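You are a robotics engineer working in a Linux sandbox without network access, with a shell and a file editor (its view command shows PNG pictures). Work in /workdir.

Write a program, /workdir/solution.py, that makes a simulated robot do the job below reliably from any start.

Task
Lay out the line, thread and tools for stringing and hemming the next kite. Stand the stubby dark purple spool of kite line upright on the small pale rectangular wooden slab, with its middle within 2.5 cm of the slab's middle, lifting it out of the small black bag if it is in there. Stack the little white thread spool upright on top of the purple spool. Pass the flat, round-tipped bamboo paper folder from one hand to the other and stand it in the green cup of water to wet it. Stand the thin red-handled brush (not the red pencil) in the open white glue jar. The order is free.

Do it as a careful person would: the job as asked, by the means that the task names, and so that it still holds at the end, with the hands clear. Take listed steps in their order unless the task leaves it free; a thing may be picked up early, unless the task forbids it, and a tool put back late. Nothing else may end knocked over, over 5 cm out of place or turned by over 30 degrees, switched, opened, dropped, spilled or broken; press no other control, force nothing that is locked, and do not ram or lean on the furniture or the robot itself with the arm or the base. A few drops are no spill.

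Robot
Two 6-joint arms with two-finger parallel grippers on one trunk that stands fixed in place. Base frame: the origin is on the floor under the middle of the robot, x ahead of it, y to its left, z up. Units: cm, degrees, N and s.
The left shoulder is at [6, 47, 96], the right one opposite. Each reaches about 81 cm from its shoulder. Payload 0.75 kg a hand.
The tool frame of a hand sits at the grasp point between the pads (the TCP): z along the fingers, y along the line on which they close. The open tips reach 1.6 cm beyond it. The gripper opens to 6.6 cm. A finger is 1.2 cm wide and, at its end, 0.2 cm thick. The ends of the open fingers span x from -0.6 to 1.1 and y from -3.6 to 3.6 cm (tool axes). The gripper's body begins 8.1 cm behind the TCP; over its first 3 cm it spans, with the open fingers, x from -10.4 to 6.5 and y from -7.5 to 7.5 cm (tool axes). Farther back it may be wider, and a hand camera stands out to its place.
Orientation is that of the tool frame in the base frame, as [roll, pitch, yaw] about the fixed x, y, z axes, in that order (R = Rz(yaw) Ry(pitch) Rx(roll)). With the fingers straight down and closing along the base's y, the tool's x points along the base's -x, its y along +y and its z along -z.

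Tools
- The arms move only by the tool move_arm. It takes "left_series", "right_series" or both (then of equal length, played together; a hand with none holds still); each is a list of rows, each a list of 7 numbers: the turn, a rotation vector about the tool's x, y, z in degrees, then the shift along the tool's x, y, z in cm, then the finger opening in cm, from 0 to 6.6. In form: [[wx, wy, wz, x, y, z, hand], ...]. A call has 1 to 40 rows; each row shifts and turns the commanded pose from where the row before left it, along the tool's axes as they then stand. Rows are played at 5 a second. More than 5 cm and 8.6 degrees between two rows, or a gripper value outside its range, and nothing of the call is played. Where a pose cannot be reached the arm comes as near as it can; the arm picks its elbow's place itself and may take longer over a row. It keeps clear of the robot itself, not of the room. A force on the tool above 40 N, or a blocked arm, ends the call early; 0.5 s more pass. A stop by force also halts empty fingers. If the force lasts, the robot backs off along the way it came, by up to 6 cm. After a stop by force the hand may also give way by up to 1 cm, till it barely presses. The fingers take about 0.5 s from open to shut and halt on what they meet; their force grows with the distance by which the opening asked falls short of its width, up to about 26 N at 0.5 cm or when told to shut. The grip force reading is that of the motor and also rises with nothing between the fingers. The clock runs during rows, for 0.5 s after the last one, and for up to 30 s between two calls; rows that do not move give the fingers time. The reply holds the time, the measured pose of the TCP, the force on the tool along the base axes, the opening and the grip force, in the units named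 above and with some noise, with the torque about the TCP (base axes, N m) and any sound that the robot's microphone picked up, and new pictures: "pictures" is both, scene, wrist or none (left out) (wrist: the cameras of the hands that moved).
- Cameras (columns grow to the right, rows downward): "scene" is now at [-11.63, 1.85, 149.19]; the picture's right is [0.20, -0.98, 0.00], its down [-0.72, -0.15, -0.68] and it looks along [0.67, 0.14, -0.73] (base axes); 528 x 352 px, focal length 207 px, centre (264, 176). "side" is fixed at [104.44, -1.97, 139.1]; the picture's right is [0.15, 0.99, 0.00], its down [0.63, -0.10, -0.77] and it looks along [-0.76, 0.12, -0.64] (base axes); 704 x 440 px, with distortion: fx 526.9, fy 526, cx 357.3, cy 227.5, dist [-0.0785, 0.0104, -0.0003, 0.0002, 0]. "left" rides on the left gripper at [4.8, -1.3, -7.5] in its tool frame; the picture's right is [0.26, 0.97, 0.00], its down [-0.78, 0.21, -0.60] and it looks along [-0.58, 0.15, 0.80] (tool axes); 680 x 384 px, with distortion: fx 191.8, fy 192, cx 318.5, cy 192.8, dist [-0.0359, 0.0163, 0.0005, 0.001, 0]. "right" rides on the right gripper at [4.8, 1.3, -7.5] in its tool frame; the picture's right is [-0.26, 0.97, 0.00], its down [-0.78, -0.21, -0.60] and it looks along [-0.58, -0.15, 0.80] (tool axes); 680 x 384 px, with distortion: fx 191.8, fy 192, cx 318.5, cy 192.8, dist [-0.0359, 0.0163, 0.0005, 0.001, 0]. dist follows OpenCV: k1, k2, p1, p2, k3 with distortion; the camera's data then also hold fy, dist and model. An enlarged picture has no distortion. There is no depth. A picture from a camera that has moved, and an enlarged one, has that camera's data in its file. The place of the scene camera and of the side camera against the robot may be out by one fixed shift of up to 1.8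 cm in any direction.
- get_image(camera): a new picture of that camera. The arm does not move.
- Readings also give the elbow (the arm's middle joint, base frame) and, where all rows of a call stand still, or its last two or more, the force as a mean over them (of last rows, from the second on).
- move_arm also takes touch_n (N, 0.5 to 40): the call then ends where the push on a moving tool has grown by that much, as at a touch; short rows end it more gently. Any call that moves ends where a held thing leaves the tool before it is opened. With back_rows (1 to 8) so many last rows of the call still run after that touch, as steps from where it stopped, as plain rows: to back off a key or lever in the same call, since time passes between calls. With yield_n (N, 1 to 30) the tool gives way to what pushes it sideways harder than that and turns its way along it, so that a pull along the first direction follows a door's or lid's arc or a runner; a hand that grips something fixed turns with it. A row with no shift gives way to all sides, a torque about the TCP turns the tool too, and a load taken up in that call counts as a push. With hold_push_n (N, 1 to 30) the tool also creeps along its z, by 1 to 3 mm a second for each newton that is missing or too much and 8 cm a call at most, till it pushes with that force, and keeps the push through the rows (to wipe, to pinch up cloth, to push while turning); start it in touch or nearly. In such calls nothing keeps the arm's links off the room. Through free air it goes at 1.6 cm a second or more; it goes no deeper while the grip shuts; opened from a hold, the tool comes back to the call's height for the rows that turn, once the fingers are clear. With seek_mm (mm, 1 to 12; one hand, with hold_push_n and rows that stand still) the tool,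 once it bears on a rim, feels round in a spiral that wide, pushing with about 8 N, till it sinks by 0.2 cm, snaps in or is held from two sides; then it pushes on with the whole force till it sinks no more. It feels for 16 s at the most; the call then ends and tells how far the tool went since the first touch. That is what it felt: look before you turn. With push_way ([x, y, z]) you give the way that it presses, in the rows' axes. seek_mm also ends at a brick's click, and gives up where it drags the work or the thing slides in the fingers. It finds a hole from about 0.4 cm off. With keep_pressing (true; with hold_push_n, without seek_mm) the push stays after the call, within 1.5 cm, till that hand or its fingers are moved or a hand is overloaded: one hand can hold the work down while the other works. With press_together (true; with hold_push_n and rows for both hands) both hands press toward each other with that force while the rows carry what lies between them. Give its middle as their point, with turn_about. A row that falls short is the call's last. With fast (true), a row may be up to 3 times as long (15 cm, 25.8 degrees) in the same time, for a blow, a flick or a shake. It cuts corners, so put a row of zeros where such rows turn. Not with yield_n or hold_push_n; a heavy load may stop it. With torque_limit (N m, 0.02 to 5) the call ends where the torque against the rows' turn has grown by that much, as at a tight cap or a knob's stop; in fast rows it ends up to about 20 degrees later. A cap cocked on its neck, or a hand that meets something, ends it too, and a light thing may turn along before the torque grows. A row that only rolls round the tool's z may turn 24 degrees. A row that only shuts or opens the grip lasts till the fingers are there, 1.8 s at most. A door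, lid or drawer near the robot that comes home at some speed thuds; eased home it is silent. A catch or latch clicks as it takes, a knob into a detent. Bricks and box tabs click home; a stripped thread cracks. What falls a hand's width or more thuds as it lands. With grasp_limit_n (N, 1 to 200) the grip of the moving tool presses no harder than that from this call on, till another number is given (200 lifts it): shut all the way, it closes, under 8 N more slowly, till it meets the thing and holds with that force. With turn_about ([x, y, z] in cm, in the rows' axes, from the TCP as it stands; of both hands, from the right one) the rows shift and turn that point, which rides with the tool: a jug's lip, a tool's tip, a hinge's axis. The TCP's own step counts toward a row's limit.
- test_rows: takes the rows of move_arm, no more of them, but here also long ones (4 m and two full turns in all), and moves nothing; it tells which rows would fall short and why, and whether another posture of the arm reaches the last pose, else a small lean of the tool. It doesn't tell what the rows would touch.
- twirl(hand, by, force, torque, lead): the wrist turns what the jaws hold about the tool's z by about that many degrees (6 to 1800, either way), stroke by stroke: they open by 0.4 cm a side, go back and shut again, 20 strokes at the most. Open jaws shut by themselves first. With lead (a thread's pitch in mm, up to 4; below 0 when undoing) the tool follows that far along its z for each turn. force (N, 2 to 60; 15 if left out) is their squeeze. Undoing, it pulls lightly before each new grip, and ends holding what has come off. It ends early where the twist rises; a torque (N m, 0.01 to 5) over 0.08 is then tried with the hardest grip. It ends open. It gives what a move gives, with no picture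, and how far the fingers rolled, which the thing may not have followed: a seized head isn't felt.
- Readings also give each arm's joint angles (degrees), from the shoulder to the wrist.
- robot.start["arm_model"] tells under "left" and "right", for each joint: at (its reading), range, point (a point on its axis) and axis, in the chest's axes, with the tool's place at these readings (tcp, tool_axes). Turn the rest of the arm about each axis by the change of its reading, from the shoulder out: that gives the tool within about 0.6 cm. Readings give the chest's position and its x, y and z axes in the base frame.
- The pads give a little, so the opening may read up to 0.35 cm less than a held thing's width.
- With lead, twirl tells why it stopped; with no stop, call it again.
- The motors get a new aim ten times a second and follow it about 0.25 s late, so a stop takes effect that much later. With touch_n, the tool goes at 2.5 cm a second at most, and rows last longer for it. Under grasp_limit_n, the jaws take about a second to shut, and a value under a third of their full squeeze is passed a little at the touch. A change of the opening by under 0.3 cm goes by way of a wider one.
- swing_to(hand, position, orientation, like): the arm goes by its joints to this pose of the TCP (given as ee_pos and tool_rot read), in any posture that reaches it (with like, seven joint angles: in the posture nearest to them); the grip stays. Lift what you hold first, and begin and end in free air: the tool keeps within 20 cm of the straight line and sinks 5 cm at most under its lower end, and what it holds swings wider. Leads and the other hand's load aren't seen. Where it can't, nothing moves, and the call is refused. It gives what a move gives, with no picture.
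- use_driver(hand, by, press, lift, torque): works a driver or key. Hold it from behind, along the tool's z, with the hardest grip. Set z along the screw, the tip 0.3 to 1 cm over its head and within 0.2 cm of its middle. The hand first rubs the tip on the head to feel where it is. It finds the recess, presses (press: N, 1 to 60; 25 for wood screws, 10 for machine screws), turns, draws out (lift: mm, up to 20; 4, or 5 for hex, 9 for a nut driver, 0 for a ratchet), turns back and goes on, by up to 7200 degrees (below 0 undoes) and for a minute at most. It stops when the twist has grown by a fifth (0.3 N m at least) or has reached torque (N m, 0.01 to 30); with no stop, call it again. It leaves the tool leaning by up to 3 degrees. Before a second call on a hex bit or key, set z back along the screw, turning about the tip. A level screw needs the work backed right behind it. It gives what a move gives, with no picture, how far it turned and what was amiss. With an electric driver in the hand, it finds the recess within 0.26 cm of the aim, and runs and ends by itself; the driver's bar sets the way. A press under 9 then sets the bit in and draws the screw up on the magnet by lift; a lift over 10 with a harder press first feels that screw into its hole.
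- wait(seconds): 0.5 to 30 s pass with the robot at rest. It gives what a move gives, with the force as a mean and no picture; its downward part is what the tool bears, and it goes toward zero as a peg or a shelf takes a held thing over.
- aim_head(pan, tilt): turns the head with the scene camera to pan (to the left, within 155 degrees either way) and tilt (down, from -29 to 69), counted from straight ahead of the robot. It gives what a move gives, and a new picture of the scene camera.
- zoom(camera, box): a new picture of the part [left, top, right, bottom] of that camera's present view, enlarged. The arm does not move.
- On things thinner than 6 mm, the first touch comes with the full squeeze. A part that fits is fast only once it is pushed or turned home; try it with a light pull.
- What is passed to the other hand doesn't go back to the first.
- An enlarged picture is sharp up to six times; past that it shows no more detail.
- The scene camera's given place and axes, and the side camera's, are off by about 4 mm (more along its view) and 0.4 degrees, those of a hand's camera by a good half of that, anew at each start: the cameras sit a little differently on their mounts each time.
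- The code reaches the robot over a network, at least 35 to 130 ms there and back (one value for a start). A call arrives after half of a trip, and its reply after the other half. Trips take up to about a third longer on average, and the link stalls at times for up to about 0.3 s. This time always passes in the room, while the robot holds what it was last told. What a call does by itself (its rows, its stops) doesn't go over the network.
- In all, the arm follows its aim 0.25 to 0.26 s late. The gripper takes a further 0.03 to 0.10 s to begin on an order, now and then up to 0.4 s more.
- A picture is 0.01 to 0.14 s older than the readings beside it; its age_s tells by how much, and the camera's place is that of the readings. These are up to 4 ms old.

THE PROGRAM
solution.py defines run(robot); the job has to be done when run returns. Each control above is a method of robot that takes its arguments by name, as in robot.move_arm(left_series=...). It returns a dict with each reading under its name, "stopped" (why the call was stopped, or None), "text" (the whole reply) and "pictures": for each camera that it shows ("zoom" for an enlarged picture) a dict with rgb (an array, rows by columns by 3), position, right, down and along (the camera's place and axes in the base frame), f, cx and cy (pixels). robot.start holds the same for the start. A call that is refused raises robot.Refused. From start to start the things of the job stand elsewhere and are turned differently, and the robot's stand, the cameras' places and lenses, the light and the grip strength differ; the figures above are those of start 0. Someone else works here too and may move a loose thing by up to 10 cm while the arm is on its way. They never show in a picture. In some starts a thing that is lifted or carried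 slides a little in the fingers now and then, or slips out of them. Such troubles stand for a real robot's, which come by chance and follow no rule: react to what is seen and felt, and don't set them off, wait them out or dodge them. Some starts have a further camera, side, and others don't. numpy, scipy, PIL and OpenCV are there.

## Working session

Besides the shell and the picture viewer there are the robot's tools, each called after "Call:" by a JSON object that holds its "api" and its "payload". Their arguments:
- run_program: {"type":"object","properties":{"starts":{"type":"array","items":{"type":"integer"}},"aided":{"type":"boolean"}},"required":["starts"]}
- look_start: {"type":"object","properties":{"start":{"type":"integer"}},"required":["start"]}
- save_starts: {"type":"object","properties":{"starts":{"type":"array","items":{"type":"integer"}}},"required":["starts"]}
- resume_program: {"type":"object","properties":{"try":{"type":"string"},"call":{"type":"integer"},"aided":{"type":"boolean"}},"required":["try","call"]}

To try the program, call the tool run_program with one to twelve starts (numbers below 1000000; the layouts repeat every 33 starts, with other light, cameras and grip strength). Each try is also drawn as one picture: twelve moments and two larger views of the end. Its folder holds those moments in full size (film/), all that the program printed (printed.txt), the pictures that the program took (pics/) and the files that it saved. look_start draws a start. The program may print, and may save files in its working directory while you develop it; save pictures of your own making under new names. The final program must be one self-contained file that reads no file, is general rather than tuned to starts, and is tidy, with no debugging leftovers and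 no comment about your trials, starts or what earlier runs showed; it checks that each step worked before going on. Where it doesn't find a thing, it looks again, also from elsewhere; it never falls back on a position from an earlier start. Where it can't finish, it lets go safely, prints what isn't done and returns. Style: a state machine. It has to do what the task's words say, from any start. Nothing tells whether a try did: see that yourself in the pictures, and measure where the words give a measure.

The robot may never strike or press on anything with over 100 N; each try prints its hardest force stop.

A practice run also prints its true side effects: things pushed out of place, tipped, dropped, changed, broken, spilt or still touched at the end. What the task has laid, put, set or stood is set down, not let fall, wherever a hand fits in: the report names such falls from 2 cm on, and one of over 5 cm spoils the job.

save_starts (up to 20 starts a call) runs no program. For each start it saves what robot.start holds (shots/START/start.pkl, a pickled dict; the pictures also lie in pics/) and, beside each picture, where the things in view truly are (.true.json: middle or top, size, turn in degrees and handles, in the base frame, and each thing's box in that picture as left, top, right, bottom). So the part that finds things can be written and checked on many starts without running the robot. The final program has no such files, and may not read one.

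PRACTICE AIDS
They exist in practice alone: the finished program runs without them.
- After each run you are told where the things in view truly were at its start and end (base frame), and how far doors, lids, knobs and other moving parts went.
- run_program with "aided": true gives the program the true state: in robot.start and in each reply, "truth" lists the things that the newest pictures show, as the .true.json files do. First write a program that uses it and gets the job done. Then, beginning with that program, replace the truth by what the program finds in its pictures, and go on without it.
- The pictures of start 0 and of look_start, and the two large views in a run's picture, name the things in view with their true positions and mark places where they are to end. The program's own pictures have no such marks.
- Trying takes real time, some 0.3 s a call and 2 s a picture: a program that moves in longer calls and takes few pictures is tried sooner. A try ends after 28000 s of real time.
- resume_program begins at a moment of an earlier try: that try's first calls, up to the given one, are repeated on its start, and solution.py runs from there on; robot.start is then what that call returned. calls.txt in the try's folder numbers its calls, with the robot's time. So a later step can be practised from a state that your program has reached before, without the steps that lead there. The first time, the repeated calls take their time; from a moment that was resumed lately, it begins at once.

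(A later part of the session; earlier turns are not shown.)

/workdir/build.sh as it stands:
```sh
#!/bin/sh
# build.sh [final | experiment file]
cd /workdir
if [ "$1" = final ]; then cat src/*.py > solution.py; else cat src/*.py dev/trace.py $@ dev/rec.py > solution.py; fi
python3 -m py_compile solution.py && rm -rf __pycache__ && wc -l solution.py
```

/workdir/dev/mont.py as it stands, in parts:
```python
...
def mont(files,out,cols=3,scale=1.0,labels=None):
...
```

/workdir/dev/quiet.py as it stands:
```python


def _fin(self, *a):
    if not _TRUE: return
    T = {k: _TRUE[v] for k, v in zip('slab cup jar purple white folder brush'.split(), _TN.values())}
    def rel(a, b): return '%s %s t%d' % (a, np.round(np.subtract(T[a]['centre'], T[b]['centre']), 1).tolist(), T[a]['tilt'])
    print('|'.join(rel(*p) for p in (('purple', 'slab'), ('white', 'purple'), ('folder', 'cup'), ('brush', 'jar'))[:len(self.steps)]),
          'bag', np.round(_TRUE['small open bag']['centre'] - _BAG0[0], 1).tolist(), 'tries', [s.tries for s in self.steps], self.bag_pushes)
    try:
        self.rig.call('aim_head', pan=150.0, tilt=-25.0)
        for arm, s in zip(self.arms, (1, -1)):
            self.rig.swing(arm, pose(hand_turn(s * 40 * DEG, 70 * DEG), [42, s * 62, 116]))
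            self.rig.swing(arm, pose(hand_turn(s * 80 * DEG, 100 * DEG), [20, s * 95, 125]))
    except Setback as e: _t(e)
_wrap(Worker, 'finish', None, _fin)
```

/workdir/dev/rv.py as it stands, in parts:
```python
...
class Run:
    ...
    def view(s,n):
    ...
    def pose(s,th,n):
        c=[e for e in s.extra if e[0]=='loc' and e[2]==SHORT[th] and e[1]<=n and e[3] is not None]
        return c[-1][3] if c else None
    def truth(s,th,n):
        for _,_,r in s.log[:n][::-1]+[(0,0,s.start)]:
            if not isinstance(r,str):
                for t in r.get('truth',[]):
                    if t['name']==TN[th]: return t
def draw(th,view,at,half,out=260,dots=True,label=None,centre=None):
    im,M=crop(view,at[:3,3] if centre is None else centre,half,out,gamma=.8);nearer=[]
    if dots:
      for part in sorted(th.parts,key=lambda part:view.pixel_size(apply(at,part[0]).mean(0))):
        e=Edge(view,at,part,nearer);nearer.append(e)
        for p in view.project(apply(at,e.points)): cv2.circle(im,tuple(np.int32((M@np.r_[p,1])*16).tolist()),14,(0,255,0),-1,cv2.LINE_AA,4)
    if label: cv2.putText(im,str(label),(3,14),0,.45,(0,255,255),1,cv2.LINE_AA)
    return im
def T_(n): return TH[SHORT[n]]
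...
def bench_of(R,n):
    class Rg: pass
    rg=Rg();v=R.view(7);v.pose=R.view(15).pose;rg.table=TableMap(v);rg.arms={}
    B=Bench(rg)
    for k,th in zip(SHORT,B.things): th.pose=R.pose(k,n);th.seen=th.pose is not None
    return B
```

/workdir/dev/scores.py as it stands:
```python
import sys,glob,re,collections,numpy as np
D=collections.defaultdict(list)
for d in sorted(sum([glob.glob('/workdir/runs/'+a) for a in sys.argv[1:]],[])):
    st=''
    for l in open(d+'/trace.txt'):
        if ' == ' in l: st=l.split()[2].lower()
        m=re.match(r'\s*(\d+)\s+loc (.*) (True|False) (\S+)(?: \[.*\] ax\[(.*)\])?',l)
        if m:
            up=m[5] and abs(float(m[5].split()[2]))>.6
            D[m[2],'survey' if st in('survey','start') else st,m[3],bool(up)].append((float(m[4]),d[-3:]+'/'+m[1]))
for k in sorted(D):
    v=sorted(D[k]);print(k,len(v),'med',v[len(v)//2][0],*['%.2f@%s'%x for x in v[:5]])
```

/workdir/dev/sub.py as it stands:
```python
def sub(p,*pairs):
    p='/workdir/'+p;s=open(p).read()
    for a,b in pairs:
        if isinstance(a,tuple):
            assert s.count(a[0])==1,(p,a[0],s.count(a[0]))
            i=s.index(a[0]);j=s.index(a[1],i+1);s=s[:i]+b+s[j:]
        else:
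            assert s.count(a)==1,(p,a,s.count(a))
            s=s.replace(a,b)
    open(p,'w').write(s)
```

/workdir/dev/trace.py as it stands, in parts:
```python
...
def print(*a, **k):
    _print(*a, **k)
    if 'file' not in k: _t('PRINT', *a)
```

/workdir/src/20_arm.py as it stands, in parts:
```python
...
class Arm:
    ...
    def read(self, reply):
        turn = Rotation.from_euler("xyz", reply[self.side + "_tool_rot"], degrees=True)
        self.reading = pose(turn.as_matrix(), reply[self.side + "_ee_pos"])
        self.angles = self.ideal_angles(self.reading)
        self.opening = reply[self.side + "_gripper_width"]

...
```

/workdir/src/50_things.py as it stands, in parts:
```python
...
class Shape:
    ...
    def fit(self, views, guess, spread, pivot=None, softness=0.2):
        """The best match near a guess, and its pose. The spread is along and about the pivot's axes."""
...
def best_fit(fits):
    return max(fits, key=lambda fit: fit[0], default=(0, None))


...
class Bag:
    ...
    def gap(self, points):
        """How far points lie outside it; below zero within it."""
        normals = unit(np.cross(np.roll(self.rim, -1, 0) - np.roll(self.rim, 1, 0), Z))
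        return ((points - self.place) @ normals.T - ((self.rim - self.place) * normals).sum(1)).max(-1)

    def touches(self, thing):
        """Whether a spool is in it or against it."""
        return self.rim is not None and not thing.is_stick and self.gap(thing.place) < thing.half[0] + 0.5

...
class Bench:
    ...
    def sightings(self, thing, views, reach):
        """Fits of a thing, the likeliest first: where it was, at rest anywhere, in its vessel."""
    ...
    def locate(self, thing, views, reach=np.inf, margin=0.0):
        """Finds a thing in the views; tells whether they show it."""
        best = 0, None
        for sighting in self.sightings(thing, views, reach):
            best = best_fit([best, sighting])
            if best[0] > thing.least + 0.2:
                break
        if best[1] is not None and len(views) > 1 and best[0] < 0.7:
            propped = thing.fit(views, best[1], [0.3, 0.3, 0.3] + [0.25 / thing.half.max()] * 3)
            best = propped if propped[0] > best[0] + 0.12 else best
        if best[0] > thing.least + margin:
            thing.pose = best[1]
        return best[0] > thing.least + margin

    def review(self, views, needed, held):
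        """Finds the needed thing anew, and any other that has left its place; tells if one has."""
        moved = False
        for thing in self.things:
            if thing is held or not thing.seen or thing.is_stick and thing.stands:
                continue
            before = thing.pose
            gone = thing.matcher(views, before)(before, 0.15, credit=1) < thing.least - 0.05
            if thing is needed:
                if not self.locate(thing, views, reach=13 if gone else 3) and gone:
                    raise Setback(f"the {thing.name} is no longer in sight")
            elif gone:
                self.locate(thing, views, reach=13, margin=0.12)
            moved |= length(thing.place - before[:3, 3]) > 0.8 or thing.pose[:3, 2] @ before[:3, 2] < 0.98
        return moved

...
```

Call:
{"api": "run_program", "payload": {"starts": [287,284,230,271,273,282,285,270], "aided": true}}

```text
start 287: the program ran to its end; ended at 89 s after 63 calls; force stops 0; side effects: none; picture: runs/018_start287/film.png
truly, at the start (base frame, cm): line spool middle [54.6, -19.3, 73.8], turned 145.0 degrees; dye sample board middle [34.3, -4.8, 72.2], turned 85.0 degrees; thread spool middle [24.9, 4.9, 73.9], turned 130.0 degrees; bamboo paper folder middle [26.4, -21.2, 72.1], turned 25.0 degrees; rinse cup middle [30.4, 33.2, 76.1], turned -68.0 degrees; glue brush middle [35.8, 11.7, 72.1], turned -10.0 degrees; glue jar middle [32.8, 20.9, 76.4], turned -179.0 degrees; small open bag middle [53.0, -18.9, 73.4]; paper offcut middle [48.5, -10.8, 72.0], its own corners [[44.9, -9.4, 71.8], [46.0, -12.0, 71.8], [49.4, -12.3, 72.1], [51.8, -9.5, 71.8]], 100% lying open; paper offcut middle [52.3, -8.5, 72.0], its own corners [[50.2, -7.7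, 71.9], [50.7, -8.7, 71.9], [54.5, -10.0, 71.8], [53.1, -7.8, 71.8]], 100% lying open; paper offcut middle [49.0, -3.7, 72.0], its own corners [[46.8, 0.2, 71.8], [47.8, -5.0, 72.2], [50.7, -8.0, 71.8], [49.9, 2.4, 71.8]], 100% lying open; paper offcut middle [54.7, -6.4, 72.0], its own corners [[54.2, -3.9, 71.8], [53.3, -8.0, 71.8], [55.8, -7.3, 72.0], [55.9, -5.3, 71.8]], 100% lying open; paper offcut middle [52.2, -0.3, 71.9], its own corners [[50.0, 2.7, 71.8], [46.9, 0.4, 71.8], [55.8, -3.6, 71.8], [55.5, -0.3, 71.8]], 100% lying open; paper offcut middle [55.2, 3.0, 71.9], its own corners [[53.2, 4.3, 72.3], [53.5, 0.6, 71.9], [56.7, -0.5, 71.8], [56.8, 5.4, 71.8]], 100% lying open; paper strip middle [68.3, -25.0, 72.0], its own corners [[59.8, -23.2, 72.0], [60.1, -25.7, 72.0], [77.0, -26.1, 72.0], [76.3, -24.0, 72.0]], 100% lying open
truly, at the end (base frame, cm): line spool middle [34.2, -4.6, 74.7], turned -176.0 degrees; dye sample board middle [34.3, -4.8, 72.2], turned 85.0 degrees; thread spool middle [24.9, 4.9, 73.9], turned 130.0 degrees; bamboo paper folder middle [26.4, -21.2, 72.1], turned 25.0 degrees; rinse cup middle [30.4, 33.2, 76.1], turned -68.0 degrees; glue brush middle [35.8, 11.7, 72.1], turned -10.0 degrees; glue jar middle [32.8, 20.9, 76.4], turned -179.0 degrees
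All done.
purple [-0.1, 0.2, 2.5] t0 bag [-0.1, 0.0, 0.0] tries [1] 0

start 284: the program ran to its end; ended at 95 s after 63 calls; force stops 0; side effects: none; picture: runs/018_start284/film.png
truly, at the start (base frame, cm): line spool middle [56.4, -26.2, 73.8], turned 121.0 degrees; dye sample board middle [36.1, -14.2, 72.2], turned 156.0 degrees; thread spool middle [26.7, -0.4, 73.9], turned 36.0 degrees; bamboo paper folder middle [34.0, -28.4, 72.1], turned -15.0 degrees; rinse cup middle [29.0, 12.5, 76.1], turned 91.0 degrees; glue brush middle [48.4, 3.1, 72.1], turned 170.0 degrees; glue jar middle [50.7, 21.6, 76.4], turned -153.0 degrees; paper offcut middle [53.5, -20.8, 72.0], its own corners [[49.9, -19.4, 71.8], [51.0, -22.0, 71.8], [54.4, -22.3, 72.1], [56.8, -19.5, 71.8]], 100% lying open; small open bag middle [55.5, -27.8, 73.4]; paper offcut middle [54.0, -13.7, 72.0], its own corners [[51.8, -9.8, 71.8], [52.8, -15.0, 72.2], [55.7, -18.0, 71.8], [54.9, -7.6, 71.8]], 100% lying open; paper offcut middle [57.3, -18.5, 72.0], its own corners [[55.2, -17.7, 71.9], [55.7, -18.7, 71.9], [59.5, -20.0, 71.8], [58.1, -17.8, 71.8]], 100% lying open; paper offcut middle [59.7, -16.4, 72.0], its own corners [[59.2, -13.9, 71.8], [58.3, -18.0, 71.8], [60.8, -17.3, 72.0], [60.9, -15.3, 71.8]], 100% lying open; paper offcut middle [57.2, -10.3, 71.9], its own corners [[55.0, -7.3, 71.8], [51.9, -9.6, 71.8], [60.8, -13.6, 71.8], [60.5, -10.3, 71.8]], 100% lying open
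truly, at the end (base frame, cm): line spool middle [35.9, -14.4, 74.7], turned -81.0 degrees; dye sample board middle [36.1, -14.2, 72.2], turned 156.0 degrees; thread spool middle [26.7, -0.4, 73.9], turned 36.0 degrees; bamboo paper folder middle [34.0, -28.4, 72.1], turned -15.0 degrees; rinse cup middle [29.0, 12.5, 76.1], turned 91.0 degrees; glue brush middle [48.4, 3.1, 72.1], turned 170.0 degrees; glue jar middle [50.7, 21.6, 76.4], turned -153.0 degrees
All done.
purple [-0.2, -0.2, 2.5] t0 bag [0.0, 0.0, 0.0] tries [1] 0

start 230: the program ran to its end; ended at 97 s after 64 calls; force stops 0; side effects: none; picture: runs/018_start230/film.png
truly, at the start (base frame, cm): line spool middle [57.7, -24.2, 73.8], turned 89.0 degrees; dye sample board middle [40.2, -5.8, 72.2], turned 24.0 degrees; thread spool middle [28.2, -6.7, 73.9], turned 111.0 degrees; bamboo paper folder middle [31.6, -27.7, 72.1], turned -4.0 degrees; rinse cup middle [28.6, 17.5, 76.1], turned 79.0 degrees; glue brush middle [36.2, 17.1, 72.1], turned -92.0 degrees; glue jar middle [52.8, 15.1, 76.4], turned -167.0 degrees; paper offcut middle [53.5, -15.8, 72.0], its own corners [[49.9, -14.4, 71.8], [51.0, -17.0, 71.8], [54.4, -17.3, 72.1], [56.8, -14.5, 71.8]], 100% lying open; small open bag middle [55.5, -22.8, 73.4]; paper offcut middle [54.0, -8.7, 72.0], its own corners [[51.8, -4.8, 71.8], [52.8, -10.0, 72.2], [55.7, -13.0, 71.8], [54.9, -2.6, 71.8]], 100% lying open; paper offcut middle [57.3, -13.5, 72.0], its own corners [[55.2, -12.7, 71.9], [55.7, -13.7, 71.9], [59.5, -15.0, 71.8], [58.1, -12.8, 71.8]], 100% lying open
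truly, at the end (base frame, cm): line spool middle [40.1, -5.9, 74.7], turned -159.0 degrees; dye sample board middle [40.2, -5.8, 72.2], turned 24.0 degrees; thread spool middle [28.2, -6.7, 73.9], turned 111.0 degrees; bamboo paper folder middle [31.6, -27.7, 72.1], turned -4.0 degrees; rinse cup middle [28.6, 17.5, 76.1], turned 79.0 degrees; glue brush middle [36.2, 17.1, 72.1], turned -92.0 degrees; glue jar middle [52.8, 15.1, 76.4], turned -167.0 degrees
All done.
purple [-0.1, -0.1, 2.5] t0 bag [0.0, -0.1, 0.0] tries [1] 0

start 271: the program ran to its end; ended at 53 s after 30 calls; force stops 0; side effects: none; picture: runs/018_start271/film.png
truly, at the start (base frame, cm): line spool middle [67.5, -16.2, 73.9], turned 174.0 degrees; dye sample board middle [52.0, -3.4, 72.2], turned -135.0 degrees; thread spool middle [37.2, -10.6, 73.9], turned 56.0 degrees; bamboo paper folder middle [39.9, -26.8, 72.1], turned 162.0 degrees; rinse cup middle [48.5, 33.4, 76.1], turned 165.0 degrees; glue brush middle [49.1, 9.1, 72.1], turned -178.0 degrees; glue jar middle [67.0, 20.5, 76.4], turned 75.0 degrees; paper offcut middle [64.0, -8.7, 72.0], its own corners [[61.8, -4.8, 71.8], [62.8, -10.0, 72.1], [65.7, -13.0, 71.8], [64.9, -2.6, 71.9]], 100% lying open
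truly, at the end (base frame, cm): line spool middle [67.5, -16.2, 73.9], turned 174.0 degrees; dye sample board middle [52.0, -3.4, 72.2], turned -135.0 degrees; thread spool middle [37.2, -10.6, 73.9], turned 56.0 degrees; bamboo paper folder middle [39.9, -26.8, 72.1], turned 162.0 degrees; rinse cup middle [48.5, 33.4, 76.1], turned 165.0 degrees; glue brush middle [49.1, 9.1, 72.1], turned -178.0 degrees; glue jar middle [67.0, 20.5, 76.4], turned 75.0 degrees
Not done: standing the purple spool on the slab
purple [15.5, -12.8, 1.7] t2 bag [0.0, 0.0, 0.0] tries [0] 0

start 273: the program ran to its end; ended at 152 s after 104 calls; force stops 0; side effects: none; picture: runs/018_start273/film.png
truly, at the start (base frame, cm): line spool middle [57.5, -20.1, 73.8], turned -34.0 degrees; dye sample board middle [40.6, -5.2, 72.2], turned 16.0 degrees; thread spool middle [27.9, -3.5, 73.9], turned -84.0 degrees; bamboo paper folder middle [38.0, -22.5, 72.1], turned 20.0 degrees; rinse cup middle [48.5, 31.4, 76.1], turned -34.0 degrees; glue brush middle [33.1, 12.7, 72.1], turned -13.0 degrees; glue jar middle [54.2, 18.0, 76.4], turned -118.0 degrees; paper offcut middle [53.5, -10.8, 72.0], its own corners [[49.9, -9.4, 71.8], [51.0, -12.0, 71.8], [54.4, -12.3, 72.1], [56.8, -9.5, 71.8]], 100% lying open; small open bag middle [55.6, -18.1, 73.5]; paper offcut middle [54.0, -3.7, 72.0], its own corners [[51.8, 0.2, 71.8], [52.8, -5.0, 72.2], [55.7, -8.0, 71.8], [54.9, 2.4, 71.8]], 100% lying open; paper offcut middle [57.3, -8.5, 72.0], its own corners [[55.2, -7.7, 71.9], [55.7, -8.7, 71.9], [59.5, -10.0, 71.8], [58.1, -7.8, 71.8]], 100% lying open; paper offcut middle [57.2, -0.3, 71.9], its own corners [[55.0, 2.7, 71.8], [51.9, 0.4, 71.8],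 [60.8, -3.6, 71.8], [60.5, -0.3, 71.8]], 100% lying open; paper offcut middle [60.2, 3.0, 71.9], its own corners [[58.2, 4.3, 72.3], [58.5, 0.6, 71.9], [61.7, -0.5, 71.8], [61.8, 5.4, 71.8]], 100% lying open; paper offcut middle [59.7, -6.4, 72.0], its own corners [[59.2, -3.9, 71.8], [58.3, -8.0, 71.8], [60.8, -7.3, 72.0], [60.9, -5.3, 71.8]], 100% lying open
truly, at the end (base frame, cm): line spool middle [40.3, -5.4, 74.7], turned -29.0 degrees; dye sample board middle [40.6, -5.2, 72.2], turned 16.0 degrees; thread spool middle [27.9, -3.5, 73.9], turned -84.0 degrees; bamboo paper folder middle [38.0, -22.5, 72.1], turned 20.0 degrees; rinse cup middle [48.5, 31.4, 76.1], turned -34.0 degrees; glue brush middle [33.1, 12.7, 72.1], turned -13.0 degrees; glue jar middle [54.2, 18.0, 76.4], turned -118.0 degrees
All done.
purple [-0.3, -0.2, 2.5] t0 bag [0.4, -0.1, 0.0] tries [2] 0

start 282: the program ran to its end; ended at 198 s after 137 calls; force stops 0; side effects: none; picture: runs/018_start282/film.png
truly, at the start (base frame, cm): line spool middle [51.8, -26.2, 73.8], turned -39.0 degrees; dye sample board middle [33.7, -4.0, 72.2], turned 1.0 degrees; thread spool middle [22.7, -10.6, 73.9], turned 87.0 degrees; bamboo paper folder middle [33.3, -19.7, 72.1], turned 142.0 degrees; rinse cup middle [25.2, 24.1, 76.1], turned 12.0 degrees; glue brush middle [27.7, 8.8, 72.1], turned -9.0 degrees; glue jar middle [53.4, 8.9, 76.4], turned 138.0 degrees; paper offcut middle [49.0, -8.7, 72.0], its own corners [[46.8, -4.8, 71.8], [47.8, -10.0, 72.2], [50.7, -13.0, 71.8], [49.9, -2.6, 71.8]], 100% lying open; paper offcut middle [52.2, -5.3, 71.9], its own corners [[50.0, -2.3, 71.8], [46.9, -4.5, 71.8], [55.8, -8.6, 71.8], [55.5, -5.3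, 71.8]], 100% lying open; paper offcut middle [55.2, -2.0, 71.9], its own corners [[53.2, -0.7, 72.3], [53.5, -4.4, 71.9], [56.7, -5.5, 71.8], [56.8, 0.5, 71.8]], 100% lying open; paper offcut middle [48.5, -15.8, 72.0], its own corners [[44.9, -14.4, 71.8], [46.0, -17.0, 71.8], [49.4, -17.3, 72.1], [51.8, -14.5, 71.8]], 100% lying open; paper offcut middle [52.3, -13.5, 72.0], its own corners [[50.2, -12.7, 71.9], [50.7, -13.7, 71.9], [54.5, -14.9, 71.8], [53.1, -12.8, 71.8]], 100% lying open; paper offcut middle [54.7, -11.4, 72.0], its own corners [[54.2, -8.9, 71.8], [53.3, -13.0, 71.8], [55.8, -12.3, 72.0], [55.9, -10.3, 71.8]], 100% lying open; small open bag middle [50.5, -22.8, 73.4]
truly, at the end (base frame, cm): line spool middle [33.6, -4.1, 74.7], turned 48.0 degrees; dye sample board middle [33.7, -4.0, 72.2], turned 1.0 degrees; thread spool middle [22.7, -10.6, 73.9], turned 87.0 degrees; bamboo paper folder middle [33.3, -19.7, 72.1], turned 142.0 degrees; rinse cup middle [25.2, 24.1, 76.1], turned 12.0 degrees; glue brush middle [27.7, 8.8, 72.1], turned -9.0 degrees; glue jar middle [53.4, 8.9, 76.4], turned 138.0 degrees
All done.
purple [-0.1, -0.1, 2.5] t0 bag [0.4, -1.7, -0.2] tries [3] 0

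start 285: the program ran to its end; ended at 163 s after 115 calls; force stops 0; side effects: none; picture: runs/018_start285/film.png
truly, at the start (base frame, cm): line spool middle [52.5, -24.9, 73.8], turned 20.0 degrees; dye sample board middle [42.0, -5.6, 72.2], turned -96.0 degrees; thread spool middle [26.1, -12.6, 73.9], turned -90.0 degrees; bamboo paper folder middle [35.6, -22.2, 72.1], turned -177.0 degrees; rinse cup middle [42.2, 26.7, 76.1], turned 92.0 degrees; glue brush middle [44.1, 14.3, 72.1], turned -173.0 degrees; glue jar middle [57.0, 25.7, 76.4], turned 19.0 degrees; small open bag middle [55.5, -22.8, 73.4]; paper offcut middle [53.5, -15.8, 72.0], its own corners [[49.9, -14.4, 71.8], [51.0, -17.0, 71.8], [54.4, -17.3, 72.1], [56.8, -14.5, 71.8]], 100% lying open; paper offcut middle [57.3, -13.5, 72.0], its own corners [[55.2, -12.7, 71.9], [55.7, -13.7, 71.9], [59.5, -15.0, 71.8], [58.1, -12.8, 71.8]], 100% lying open; paper offcut middle [54.0, -8.7, 72.0], its own corners [[51.8, -4.8, 71.8], [52.8, -10.0, 72.2], [55.7, -13.0, 71.8], [54.9, -2.6, 71.8]], 100% lying open; paper offcut middle [57.2, -5.3, 71.9], its own corners [[55.0, -2.3, 71.8], [51.9, -4.6, 71.8], [60.8, -8.6, 71.8], [60.5, -5.3, 71.8]], 100% lying open; paper offcut middle [60.2, -2.0, 71.9], its own corners [[58.2, -0.7, 72.3], [58.5, -4.4, 71.9], [61.7, -5.5, 71.8], [61.8, 0.4, 71.8]], 100% lying open; paper offcut middle [59.7, -11.4, 72.0], its own corners [[59.2, -8.9, 71.8], [58.3, -13.0, 71.8], [60.8, -12.3, 72.0], [60.9, -10.3, 71.8]], 100% lying open
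truly, at the end (base frame, cm): line spool middle [42.2, -5.4, 74.7], turned -120.0 degrees; dye sample board middle [42.0, -5.6, 72.2], turned -96.0 degrees; thread spool middle [26.1, -12.6, 73.9], turned -90.0 degrees; bamboo paper folder middle [35.6, -22.2, 72.1], turned -177.0 degrees; rinse cup middle [42.2, 26.7, 76.1], turned 92.0 degrees; glue brush middle [44.1, 14.3, 72.1], turned -173.0 degrees; glue jar middle [57.0, 25.7, 76.4], turned 19.0 degrees
All done.
purple [0.2, 0.2, 2.5] t0 bag [1.1, 0.3, 0.0] tries [2] 1

start 270: the program ran to its end; ended at 95 s after 64 calls; force stops 0; side effects: none; picture: runs/018_start270/film.png
truly, at the start (base frame, cm): line spool middle [57.5, -30.2, 73.8], turned -149.0 degrees; dye sample board middle [45.0, -7.1, 72.2], turned 140.0 degrees; thread spool middle [31.6, -16.6, 73.9], turned -9.0 degrees; bamboo paper folder middle [43.6, -26.8, 72.1], turned 156.0 degrees; rinse cup middle [38.8, 28.8, 76.1], turned -107.0 degrees; glue brush middle [41.8, 15.8, 72.1], turned -41.0 degrees; glue jar middle [65.3, 17.8, 76.4], turned -117.0 degrees
truly, at the end (base frame, cm): line spool middle [44.7, -7.1, 74.7], turned -113.0 degrees; dye sample board middle [45.0, -7.1, 72.2], turned 140.0 degrees; thread spool middle [31.6, -16.6, 73.9], turned -9.0 degrees; bamboo paper folder middle [43.6, -26.8, 72.1], turned 156.0 degrees; rinse cup middle [38.8, 28.8, 76.1], turned -107.0 degrees; glue brush middle [41.8, 15.8, 72.1], turned -41.0 degrees; glue jar middle [65.3, 17.8, 76.4], turned -117.0 degrees
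All done.
purple [-0.3, 0.0, 2.5] t0 bag [-0.3, -0.3, 0.0] tries [1] 0
```

```bash
cd /workdir && grep -E "purple|bag|==" runs/018_start271/trace.txt | cut -c1-120; grep -E "loc purple|plan purple" runs/013_start271/trace.txt | cut -c1-110; python3 dev/scores.py '018*' | grep purple
```

```text
  0 == START None None cpu 0
  9 == SURVEY None None cpu 4
 15   loc purple spool False 0.24  
 15   bag [ 68.39 -14.10  74.30] [0.00 0.00 0.00]
 15 == SEARCH None None cpu 11
 17   loc purple spool False 0.25  
 19   loc purple spool False 0.17  
 22   loc purple spool False 0.22  
 24   loc purple spool False 0.33  
 24 == CHOOSE None None cpu 14
 24 == FINISH None None cpu 14
 25 PRINT Not done: standing the purple spool on the slab
 25 PRINT purple [15.5, -12.8, 1.7] t2 bag [0.0, 0.0, 0.0] tries [0] 0
 15   loc purple spool True 0.26 [ 66.12 -16.56  73.80] ax[0.00 0.00 1.00] 
 51   loc purple spool True 0.29 [ 66.13 -16.54  73.80] ax[0.00 0.00 1.00] d0.02
 92   loc purple spool True 0.28 [ 66.12 -16.55  73.80] ax[0.00 0.00 1.00] d0.01
 92   plan purple spool left inf 
 92   plan purple spool right 3.24 tilt 32 head 30 hold 1.6
 95   loc purple spool True 0.35 [ 66.25 -16.71  73.80] ax[0.00 0.00 1.00] d0.20
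 98   loc purple spool True 0.33 [ 66.13 -16.73  73.80] ax[0.00 0.00 1.00] d0.12
103   loc purple spool True 0.44 [ 66.53 -16.93  73.80] ax[0.00 0.00 1.00] d0.45
125   loc purple spool True 0.69 [50.71 -4.03 74.69] ax[-0.00  0.00  1.00] d0.08
138   loc purple spool True 0.57 [50.74 -4.14 74.69] ax[-0.00  0.00  1.00] d0.12
151   loc purple spool True 0.48 [50.68 -4.05 74.69] ax[-0.00  0.00  1.00] d0.11
('purple spool', 'pick', 'True', True) 33 med 0.64 0.46@287/30 0.47@287/27 0.48@287/35 0.52@282/108 0.56@282/103
('purple spool', 'search', 'False', False) 4 med 0.25 0.17@271/19 0.22@271/22 0.25@271/17 0.33@271/24
('purple spool', 'survey', 'False', False) 1 med 0.24 0.24@271/15
('purple spool', 'survey', 'True', True) 19 med 0.66 0.57@273/63 0.57@284/15 0.59@273/15 0.59@284/58 0.63@230/15
('purple spool', 'unsnag', 'True', True) 4 med 0.6 0.50@282/86 0.59@273/52 0.60@285/51 0.66@282/49
```

```bash
cd /workdir && cat > /tmp/v.py <<'EOF'
exec(open('/workdir/dev/rv.py').read())
R=Run('018_start271');th=T_('purple');ims=[];ms=[]
c=np.array(R.truth('purple',16)['centre'])-R.truth('slab',16)['centre']+R.pose('slab',16)[:3,3];c[2]=73.8
B=bench_of(R,16)
for n in (15,11,17,22,24):
    v=R.view(n);s,at=th.fit([v],pose(place=c),th.sliding);m,b=best_fit(B.sightings(B.purple,[v],np.inf));print(n,round(s,2),at[:3,3]-c,'best',round(m,2),b[:3,3],b[2,2])
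    ims.append(draw(th,v,at,7,240,False,n));ms.append(draw(th,v,at,4,240,True,n))
mont(ims+ms,'/tmp/a.png',5)
EOF
python3 /tmp/v.py
```

```text
15 0.27 [ 0.14  0.12  0.00] best 0.27 [ 66.70 -16.57  73.80] 1.0
11 0.23 [-0.37  0.15  0.00] best 0.34 [ 66.03 -16.38  73.90] 2.2204460492503128e-16
17 0.0 [ 0.00  0.00  0.00] best 0.25 [ 35.55 -11.54  73.80] 1.0
22 0.22 [ 0.20 -0.11  0.00] best 0.22 [ 66.79 -16.79  73.80] 1.0
24 0.33 [ 0.02 -0.06  0.00] best 0.33 [ 66.59 -16.75  73.80] 1.0
```

View /tmp/a.png

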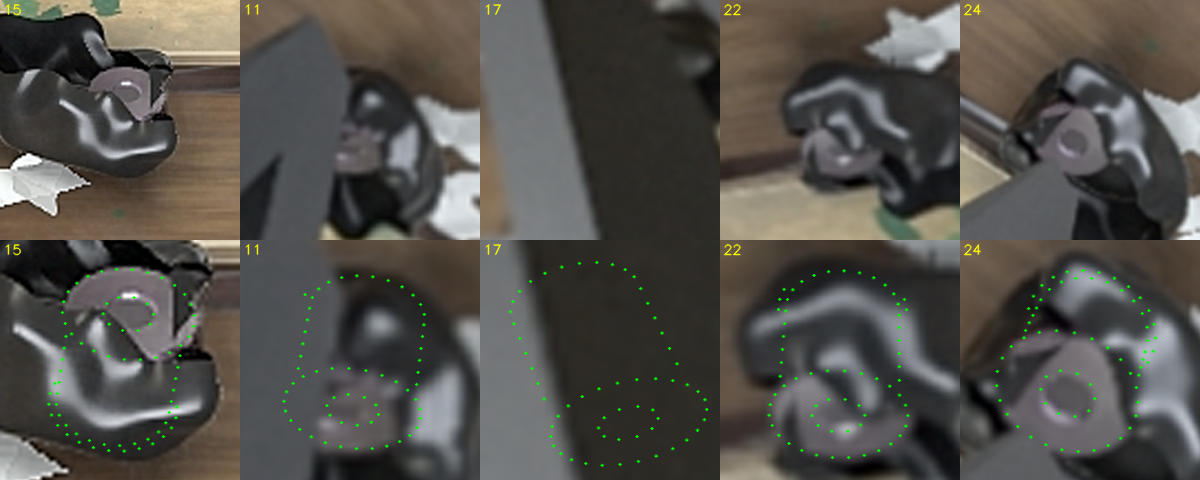

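```bash
cd /workdir && cat > /tmp/e.py <<'EOF'
exec(open('dev/sub.py').read())
sub('src/50_things.py',(('        if best[1] is not None and len(views) > 1','    def review(self'),'''        if best[1] is None:
            return False
        if len(views) > 1 and best[0] < 0.7:
            propped = thing.fit(views, best[1], [0.3, 0.3, 0.3] + [0.25 / thing.half.max()] * 3)
            best = propped if propped[0] > best[0] + 0.12 else best
        if thing is self.purple and self.bag.gap(best[1][:3, 3]) < 0:
            margin -= 0.1  # the bag may hide nearly all of it
        if best[0] > thing.least + margin:
            thing.pose = best[1]
        return best[0] > thing.least + margin

'''),
('''below zero within it."""
''','''below zero within it."""
        if self.rim is None:
            return np.full(points.shape[:-1], np.inf)
'''),
('return self.rim is not None and not thing.is_stick and self.gap','return not thing.is_stick and self.gap'))
EOF
python3 /tmp/e.py; ./build.sh dev/quiet.py
rm -rf keep/src_013; cp -r src keep/src_019
```

```text
1774 solution.py
```

Call:
{"api": "run_program", "payload": {"starts": [304,337,321,320,311,309,301,300], "aided": true}}

```text
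start 304: the program ran to its end; ended at 397 s after 267 calls; force stops 0; side effects: none; picture: runs/019_start304/film.png
truly, at the start (base frame, cm): line spool middle [67.5, -16.2, 73.9], turned 174.0 degrees; dye sample board middle [52.0, -3.4, 72.2], turned -135.0 degrees; thread spool middle [37.2, -10.6, 73.9], turned 56.0 degrees; bamboo paper folder middle [39.9, -26.8, 72.1], turned 162.0 degrees; rinse cup middle [48.5, 33.4, 76.1], turned 165.0 degrees; glue brush middle [49.1, 9.1, 72.1], turned -178.0 degrees; glue jar middle [67.0, 20.5, 76.4], turned 75.0 degrees
truly, at the end (base frame, cm): line spool middle [52.1, -3.3, 74.7], turned -170.0 degrees; dye sample board middle [52.0, -3.4, 72.2], turned -135.0 degrees; thread spool middle [52.7, -3.0, 78.8], turned 124.0 degrees; bamboo paper folder middle [48.5, 35.1, 79.3], turned -91.0 degrees; rinse cup middle [48.5, 33.4, 76.1], turned 165.0 degrees; glue brush middle [67.8, 19.4, 79.9], turned 124.0 degrees; glue jar middle [67.0, 20.5, 76.4], turned 75.0 degrees
All done.
purple [0.1, 0.1, 2.5] t0|white [0.6, 0.3, 4.1] t0|folder [0.0, 1.7, 3.2] t95|brush [0.8, -1.1, 3.5] t62 bag [-0.1, -1.2, -0.2] tries [1, 1, 4, 1] 0

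start 337: the program ran to its end; ended at 244 s after 161 calls; force stops 0; side effects: none; picture: runs/019_start337/film.png
truly, at the start (base frame, cm): line spool middle [67.5, -16.2, 73.9], turned 174.0 degrees; dye sample board middle [52.0, -3.4, 72.2], turned -135.0 degrees; thread spool middle [37.2, -10.6, 73.9], turned 56.0 degrees; bamboo paper folder middle [39.9, -26.8, 72.1], turned 162.0 degrees; rinse cup middle [48.5, 33.4, 76.1], turned 165.0 degrees; glue brush middle [49.1, 9.1, 72.1], turned -178.0 degrees; glue jar middle [67.0, 20.5, 76.4], turned 75.0 degrees; paper offcut middle [64.7, -11.5, 72.3], its own corners [[60.9, -11.9, 72.9], [62.7, -9.8, 73.0], [66.0, -10.2, 72.1], [67.6, -13.5, 71.8]], 100% lying open; paper offcut middle [64.0, -8.7, 72.0], its own corners [[61.8, -4.8, 71.8], [62.8, -10.0, 72.1], [65.7, -13.0, 71.8], [64.9, -2.6, 71.9]], 100% lying open; small open bag middle [68.5, -14.0, 73.9]; paper offcut middle [67.2, -5.3, 71.9], its own corners [[65.0, -2.3, 71.8], [61.9, -4.6, 71.8], [70.8, -8.6, 71.8], [70.5, -5.3, 71.8]], 100% lying open
truly, at the end (base frame, cm): line spool middle [51.9, -3.6, 74.7], turned -147.0 degrees; dye sample board middle [52.0, -3.4, 72.2], turned -135.0 degrees; thread spool middle [51.9, -3.6, 78.8], turned -1.0 degrees; bamboo paper folder middle [48.7, 35.1, 79.2], turned -95.0 degrees; rinse cup middle [48.5, 33.4, 76.1], turned 165.0 degrees; glue brush middle [67.5, 19.2, 80.0], turned 121.0 degrees; glue jar middle [67.0, 20.5, 76.4], turned 75.0 degrees
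All done.
purple [-0.1, -0.2, 2.5] t0|white [0.0, 0.0, 4.1] t0|folder [0.2, 1.7, 3.1] t94|brush [0.5, -1.3, 3.6] t62 bag [-0.5, -0.4, -0.1] tries [1, 1, 1, 1] 0

start 321: the program ran to its end; ended at 331 s after 208 calls; force stops 0; side effects: none; picture: runs/019_start321/film.png
truly, at the start (base frame, cm): line spool middle [53.1, -26.6, 73.8], turned 78.0 degrees; dye sample board middle [34.6, -12.3, 72.2], turned -105.0 degrees; thread spool middle [32.3, 0.1, 73.9], turned -167.0 degrees; bamboo paper folder middle [25.5, -33.9, 72.1], turned -6.0 degrees; rinse cup middle [25.5, 21.0, 76.1], turned 159.0 degrees; glue brush middle [39.4, 10.9, 72.1], turned -93.0 degrees; glue jar middle [50.2, 7.3, 76.4], turned 43.0 degrees; paper offcut middle [48.5, -20.8, 72.0], its own corners [[44.9, -19.4, 71.8], [46.0, -22.0, 71.8], [49.4, -22.3, 72.1], [51.8, -19.5, 71.8]], 100% lying open; small open bag middle [54.4, -28.8, 74.0]; paper offcut middle [52.3, -18.5, 72.0], its own corners [[50.2, -17.7, 71.9], [50.7, -18.7, 71.9], [54.5, -19.9, 71.8], [53.1, -17.8, 71.8]], 100% lying open; paper offcut middle [49.0, -13.7, 72.0], its own corners [[46.8, -9.8, 71.8], [47.8, -15.0, 72.2], [50.7, -18.0, 71.8], [49.9, -7.6, 71.8]], 100% lying open; paper offcut middle [54.7, -16.4, 72.0], its own corners [[54.2, -13.9, 71.8], [53.3, -18.0, 71.8], [55.8, -17.3, 72.0], [55.9, -15.3, 71.8]], 100% lying open; paper offcut middle [52.2, -10.3, 71.9], its own corners [[50.0, -7.3, 71.8], [46.9, -9.5, 71.8], [55.8, -13.6, 71.8], [55.5, -10.3, 71.8]], 100% lying open; paper offcut middle [55.2, -7.0, 71.9], its own corners [[53.2, -5.7, 72.3], [53.5, -9.4, 71.9], [56.7, -10.5, 71.8], [56.8, -4.5, 71.8]], 100% lying open
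truly, at the end (base frame, cm): line spool middle [34.6, -12.2, 74.7], turned -50.0 degrees; dye sample board middle [34.6, -12.3, 72.2], turned -105.0 degrees; thread spool middle [34.6, -12.2, 78.8], turned -107.0 degrees; bamboo paper folder middle [27.1, 21.3, 79.3], turned -170.0 degrees; rinse cup middle [25.5, 21.0, 76.1], turned 159.0 degrees; glue brush middle [49.5, 9.0, 80.6], turned -60.0 degrees; glue jar middle [50.2, 7.3, 76.4], turned 43.0 degrees
Setback: the left arm fell short: stopped in row 9 (left hand): the held thing left the tool; the commanded pose is now the measured one
Setback: the right arm fell short: stopped in row 9 (right hand): the held thing left the tool; the commanded pose is now the measured one
All done.
purple [0.0, 0.1, 2.5] t0|white [0.0, 0.0, 4.1] t0|folder [1.6, 0.3, 3.2] t94|brush [-0.7, 1.7, 4.2] t105 bag [-0.6, -1.0, -0.5] tries [3, 1, 1, 1] 0

start 320: the program ran to its end; ended at 228 s after 157 calls; force stops 0; side effects: none; picture: runs/019_start320/film.png
truly, at the start (base frame, cm): line spool middle [54.6, -19.3, 73.8], turned 145.0 degrees; dye sample board middle [34.3, -4.8, 72.2], turned 85.0 degrees; thread spool middle [24.9, 4.9, 73.9], turned 130.0 degrees; bamboo paper folder middle [26.4, -21.2, 72.1], turned 25.0 degrees; rinse cup middle [30.4, 33.2, 76.1], turned -68.0 degrees; glue brush middle [35.7, 11.7, 72.1], turned -10.0 degrees; glue jar middle [32.8, 20.9, 76.4], turned -179.0 degrees; paper offcut middle [48.5, -10.8, 72.0], its own corners [[44.9, -9.4, 71.8], [46.0, -12.0, 71.8], [49.4, -12.3, 72.1], [51.8, -9.5, 71.8]], 100% lying open; paper offcut middle [49.0, -3.7, 72.0], its own corners [[46.8, 0.2, 71.8], [47.8, -5.0, 72.2], [50.7, -8.0, 71.8], [49.9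, 2.4, 71.8]], 100% lying open; small open bag middle [53.0, -18.9, 73.4]; paper offcut middle [52.3, -8.5, 72.0], its own corners [[50.2, -7.7, 71.9], [50.7, -8.7, 71.9], [54.5, -9.9, 71.8], [53.1, -7.8, 71.8]], 100% lying open; paper offcut middle [54.7, -6.4, 72.0], its own corners [[54.2, -3.9, 71.8], [53.3, -8.0, 71.8], [55.8, -7.3, 72.0], [55.9, -5.3, 71.8]], 100% lying open; paper offcut middle [52.2, -0.3, 71.9], its own corners [[50.0, 2.7, 71.8], [46.9, 0.5, 71.8], [55.8, -3.6, 71.8], [55.5, -0.3, 71.8]], 100% lying open; paper offcut middle [55.2, 3.0, 71.9], its own corners [[53.2, 4.3, 72.3], [53.5, 0.6, 71.9], [56.7, -0.5, 71.8], [56.8, 5.5, 71.8]], 100% lying open
truly, at the end (base frame, cm): line spool middle [33.7, -4.6, 74.7], turned 139.0 degrees; dye sample board middle [34.3, -4.8, 72.2], turned 85.0 degrees; thread spool middle [33.5, -4.6, 78.8], turned -133.0 degrees; bamboo paper folder middle [32.1, 32.1, 79.1], turned 149.0 degrees; rinse cup middle [30.4, 33.2, 76.1], turned -68.0 degrees; glue brush middle [31.5, 19.4, 80.7], turned 52.0 degrees; glue jar middle [32.8, 20.9, 76.4], turned -179.0 degrees
All done.
purple [-0.6, 0.2, 2.5] t0|white [-0.2, 0.0, 4.1] t0|folder [1.7, -1.1, 3.0] t53|brush [-1.3, -1.5, 4.3] t78 bag [0.0, 0.0, 0.0] tries [1, 1, 1, 1] 0

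start 311: the program ran to its end; ended at 227 s after 149 calls; force stops 0; side effects: none; picture: runs/019_start311/film.png
truly, at the start (base frame, cm): line spool middle [49.7, -12.4, 73.9], turned 98.0 degrees; dye sample board middle [46.0, -2.0, 72.2], turned 0.0 degrees; thread spool middle [32.6, 5.9, 73.9], turned -96.0 degrees; bamboo paper folder middle [36.2, -11.9, 72.1], turned -103.0 degrees; rinse cup middle [39.7, 29.3, 76.1], turned -43.0 degrees; glue brush middle [40.6, 17.4, 72.1], turned -17.0 degrees; glue jar middle [58.5, 10.8, 76.4], turned 82.0 degrees; paper offcut middle [58.5, -10.8, 72.0], its own corners [[54.9, -9.4, 71.8], [56.0, -12.0, 71.8], [59.4, -12.3, 72.1], [61.8, -9.5, 71.8]], 100% lying open; small open bag middle [60.6, -17.7, 73.4]; paper offcut middle [59.0, -3.7, 72.0], its own corners [[56.8, 0.2, 71.8], [57.8, -5.0, 72.2], [60.7, -8.0, 71.8], [59.9, 2.4, 71.8]], 100% lying open; paper offcut middle [62.2, -0.3, 71.9], its own corners [[60.0, 2.7, 71.8], [56.9, 0.4, 71.8], [65.8, -3.6, 71.8], [65.5, -0.3, 71.8]], 100% lying open; paper offcut middle [62.3, -8.5, 72.0], its own corners [[60.2, -7.7, 71.9], [60.7, -8.7, 71.9], [64.5, -10.0, 71.8], [63.1, -7.8, 71.8]], 100% lying open
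truly, at the end (base frame, cm): line spool middle [46.0, -2.1, 74.7], turned 73.0 degrees; dye sample board middle [46.0, -2.0, 72.2], turned 0.0 degrees; thread spool middle [46.0, -2.1, 78.8], turned -45.0 degrees; bamboo paper folder middle [40.6, 30.8, 78.6], turned -118.0 degrees; rinse cup middle [39.7, 29.3, 76.1], turned -43.0 degrees; glue brush middle [59.0, 9.0, 80.5], turned 111.0 degrees; glue jar middle [58.5, 10.8, 76.4], turned 82.0 degrees
All done.
purple [0.0, -0.1, 2.5] t0|white [0.0, 0.0, 4.1] t0|folder [0.9, 1.5, 2.5] t56|brush [0.5, -1.8, 4.1] t73 bag [0.0, 0.0, 0.0] tries [1, 1, 1, 1] 0

start 309: the program ran to its end; ended at 232 s after 150 calls; force stops 0; side effects: none; picture: runs/019_start309/film.png
truly, at the start (base frame, cm): line spool middle [41.2, -11.0, 74.7], turned 32.0 degrees; dye sample board middle [44.6, -9.5, 72.2], turned -12.0 degrees; thread spool middle [30.7, -8.4, 73.9], turned 66.0 degrees; bamboo paper folder middle [35.3, -27.3, 72.1], turned -30.0 degrees; rinse cup middle [36.2, 16.4, 76.1], turned 12.0 degrees; glue brush middle [31.3, 4.8, 72.1], turned 174.0 degrees; glue jar middle [52.7, 23.1, 76.4], turned 54.0 degrees; small open bag middle [45.4, -18.6, 74.3]; paper offcut middle [53.4, -20.5, 71.9], its own corners [[49.6, -19.4, 71.8], [51.0, -21.9, 71.8], [54.4, -22.0, 72.0], [56.6, -19.0, 71.8]], 100% lying open; paper offcut middle [54.0, -13.7, 72.0], its own corners [[51.8, -9.8, 71.8], [52.8, -15.0, 72.2], [55.7, -18.0, 71.8], [54.9, -7.6, 71.8]], 100% lying open; paper offcut middle [57.3, -18.5, 72.0], its own corners [[55.2, -17.7, 71.9], [55.6, -18.7, 71.9], [59.5, -19.9, 71.8], [58.1, -17.8, 71.8]], 100% lying open; paper offcut middle [57.2, -10.3, 71.9], its own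 corners [[55.0, -7.3, 71.8], [51.9, -9.5, 71.8], [60.8, -13.6, 71.8], [60.5, -10.3, 71.8]], 100% lying open; paper offcut middle [59.7, -16.4, 72.0], its own corners [[59.2, -13.9, 71.8], [58.3, -18.0, 71.8], [60.8, -17.3, 72.0], [60.9, -15.3, 71.8]], 100% lying open; paper offcut middle [60.2, -7.0, 71.9], its own corners [[58.2, -5.7, 72.3], [58.5, -9.4, 71.9], [61.7, -10.5, 71.8], [61.8, -4.5, 71.8]], 100% lying open
truly, at the end (base frame, cm): line spool middle [44.5, -9.4, 74.7], turned -42.0 degrees; dye sample board middle [44.6, -9.5, 72.2], turned -12.0 degrees; thread spool middle [44.5, -9.2, 78.8], turned -40.0 degrees; bamboo paper folder middle [37.3, 17.6, 79.3], turned -136.0 degrees; rinse cup middle [36.2, 16.4, 76.1], turned 12.0 degrees; glue brush middle [53.2, 21.3, 80.6], turned 100.0 degrees; glue jar middle [52.7, 23.1, 76.4], turned 54.0 degrees
All done.
purple [-0.1, 0.1, 2.5] t0|white [0.0, 0.2, 4.1] t0|folder [1.1, 1.2, 3.2] t96|brush [0.5, -1.8, 4.2] t74 bag [0.0, 0.1, -0.3] tries [1, 1, 1, 1] 0

start 301: the program ran to its end; ended at 228 s after 150 calls; force stops 0; side effects: none; picture: runs/019_start301/film.png
truly, at the start (base frame, cm): line spool middle [49.7, -28.9, 73.8], turned -5.0 degrees; dye sample board middle [38.4, -6.1, 72.2], turned 4.0 degrees; thread spool middle [25.5, -2.8, 73.9], turned -103.0 degrees; bamboo paper folder middle [37.0, -26.1, 72.1], turned 26.0 degrees; rinse cup middle [36.1, 32.6, 76.1], turned 75.0 degrees; glue brush middle [41.5, 6.9, 72.1], turned 176.0 degrees; glue jar middle [50.6, 17.6, 76.4], turned 22.0 degrees; paper offcut middle [54.0, -8.7, 72.0], its own corners [[51.8, -4.8, 71.8], [52.8, -10.0, 72.2], [55.7, -13.0, 71.8], [54.9, -2.6, 71.8]],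 100% lying open; paper offcut middle [57.2, -5.3, 71.9], its own corners [[55.0, -2.3, 71.8], [51.9, -4.6, 71.8], [60.8, -8.6, 71.8], [60.5, -5.3, 71.8]], 100% lying open; paper offcut middle [60.2, -2.0, 71.9], its own corners [[58.2, -0.7, 72.3], [58.5, -4.4, 71.9], [61.7, -5.5, 71.8], [61.8, 0.4, 71.8]], 100% lying open; paper offcut middle [53.5, -15.8, 72.0], its own corners [[49.9, -14.4, 71.8], [51.0, -17.0, 71.8], [54.4, -17.3, 72.1], [56.8, -14.5, 71.8]], 100% lying open; paper offcut middle [57.3, -13.5, 72.0], its own corners [[55.2, -12.7, 71.9], [55.7, -13.7, 71.9], [59.5, -15.0, 71.8], [58.1, -12.8, 71.8]], 100% lying open; paper offcut middle [59.7, -11.4, 72.0], its own corners [[59.2, -8.9, 71.8], [58.3, -13.0, 71.8], [60.8, -12.3, 72.0], [60.9, -10.3, 71.8]], 100% lying open
truly, at the end (base frame, cm): line spool middle [38.4, -6.0, 74.7], turned -136.0 degrees; dye sample board middle [38.4, -6.1, 72.2], turned 4.0 degrees; thread spool middle [38.3, -6.1, 78.8], turned 168.0 degrees; bamboo paper folder middle [37.0, 34.0, 79.3], turned -120.0 degrees; rinse cup middle [36.1, 32.6, 76.1], turned 75.0 degrees; glue brush middle [50.1, 15.8, 80.6], turned 65.0 degrees; glue jar middle [50.6, 17.6, 76.4], turned 22.0 degrees
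All done.
purple [0.0, 0.1, 2.5] t0|white [-0.1, -0.1, 4.1] t0|folder [0.9, 1.4, 3.2] t91|brush [-0.5, -1.8, 4.2] t75 bag [0.0, 0.0, 0.0] tries [1, 1, 1, 1] 0

start 300: the program ran to its end; ended at 221 s after 147 calls; force stops 0; side effects: none; picture: runs/019_start300/film.png
truly, at the start (base frame, cm): line spool middle [49.2, -30.5, 73.8], turned 149.0 degrees; dye sample board middle [46.7, -9.9, 72.2], turned -158.0 degrees; thread spool middle [32.1, -13.9, 73.9], turned 67.0 degrees; bamboo paper folder middle [40.5, -28.3, 72.1], turned -77.0 degrees; rinse cup middle [44.3, 20.3, 76.1], turned 48.0 degrees; glue brush middle [38.2, 3.1, 72.1], turned -180.0 degrees; glue jar middle [55.8, 15.3, 76.4], turned 38.0 degrees; small open bag middle [60.5, -27.8, 73.4]; paper offcut middle [58.5, -20.8, 72.0], its own corners [[54.9, -19.4, 71.8], [56.0, -22.0, 71.8], [59.4, -22.3, 72.1], [61.8, -19.5, 71.8]], 100% lying open; paper offcut middle [59.0, -13.7, 72.0], its own corners [[56.8, -9.8, 71.8], [57.8, -15.0, 72.2], [60.7, -18.0, 71.8], [59.9, -7.6, 71.8]], 100% lying open; paper offcut middle [62.3, -18.5, 72.0], its own corners [[60.2, -17.7, 71.9], [60.7, -18.7, 71.9], [64.5, -20.0, 71.8], [63.1, -17.8, 71.8]], 100% lying open; paper offcut middle [62.2, -10.3, 71.9], its own corners [[60.0, -7.3, 71.8], [56.9, -9.6, 71.8], [65.8, -13.6, 71.8], [65.5, -10.3, 71.8]], 100% lying open; paper offcut middle [64.7, -16.4, 72.0], its own corners [[64.2, -13.9, 71.8], [63.3, -18.0, 71.8], [65.8, -17.3, 72.0], [65.9, -15.3, 71.8]], 100% lying open; paper offcut middle [65.2, -7.0, 71.9], its own corners [[63.2, -5.7, 72.3], [63.5, -9.4, 71.9], [66.7, -10.5, 71.8], [66.8, -4.6, 71.8]], 100% lying open
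truly, at the end (base frame, cm): line spool middle [46.6, -10.0, 74.7], turned 65.0 degrees; dye sample board middle [46.7, -9.9, 72.2], turned -158.0 degrees; thread spool middle [46.6, -10.0, 78.8], turned -149.0 degrees; bamboo paper folder middle [44.6, 22.1, 78.7], turned -99.0 degrees; rinse cup middle [44.3, 20.3, 76.1], turned 48.0 degrees; glue brush middle [56.4, 13.5, 80.5], turned 98.0 degrees; glue jar middle [55.8, 15.3, 76.4], turned 38.0 degrees
All done.
purple [-0.1, -0.1, 2.5] t0|white [0.0, 0.0, 4.1] t0|folder [0.3, 1.8, 2.6] t56|brush [0.6, -1.8, 4.1] t73 bag [0.0, 0.0, 0.0] tries [1, 1, 1, 1] 0
```

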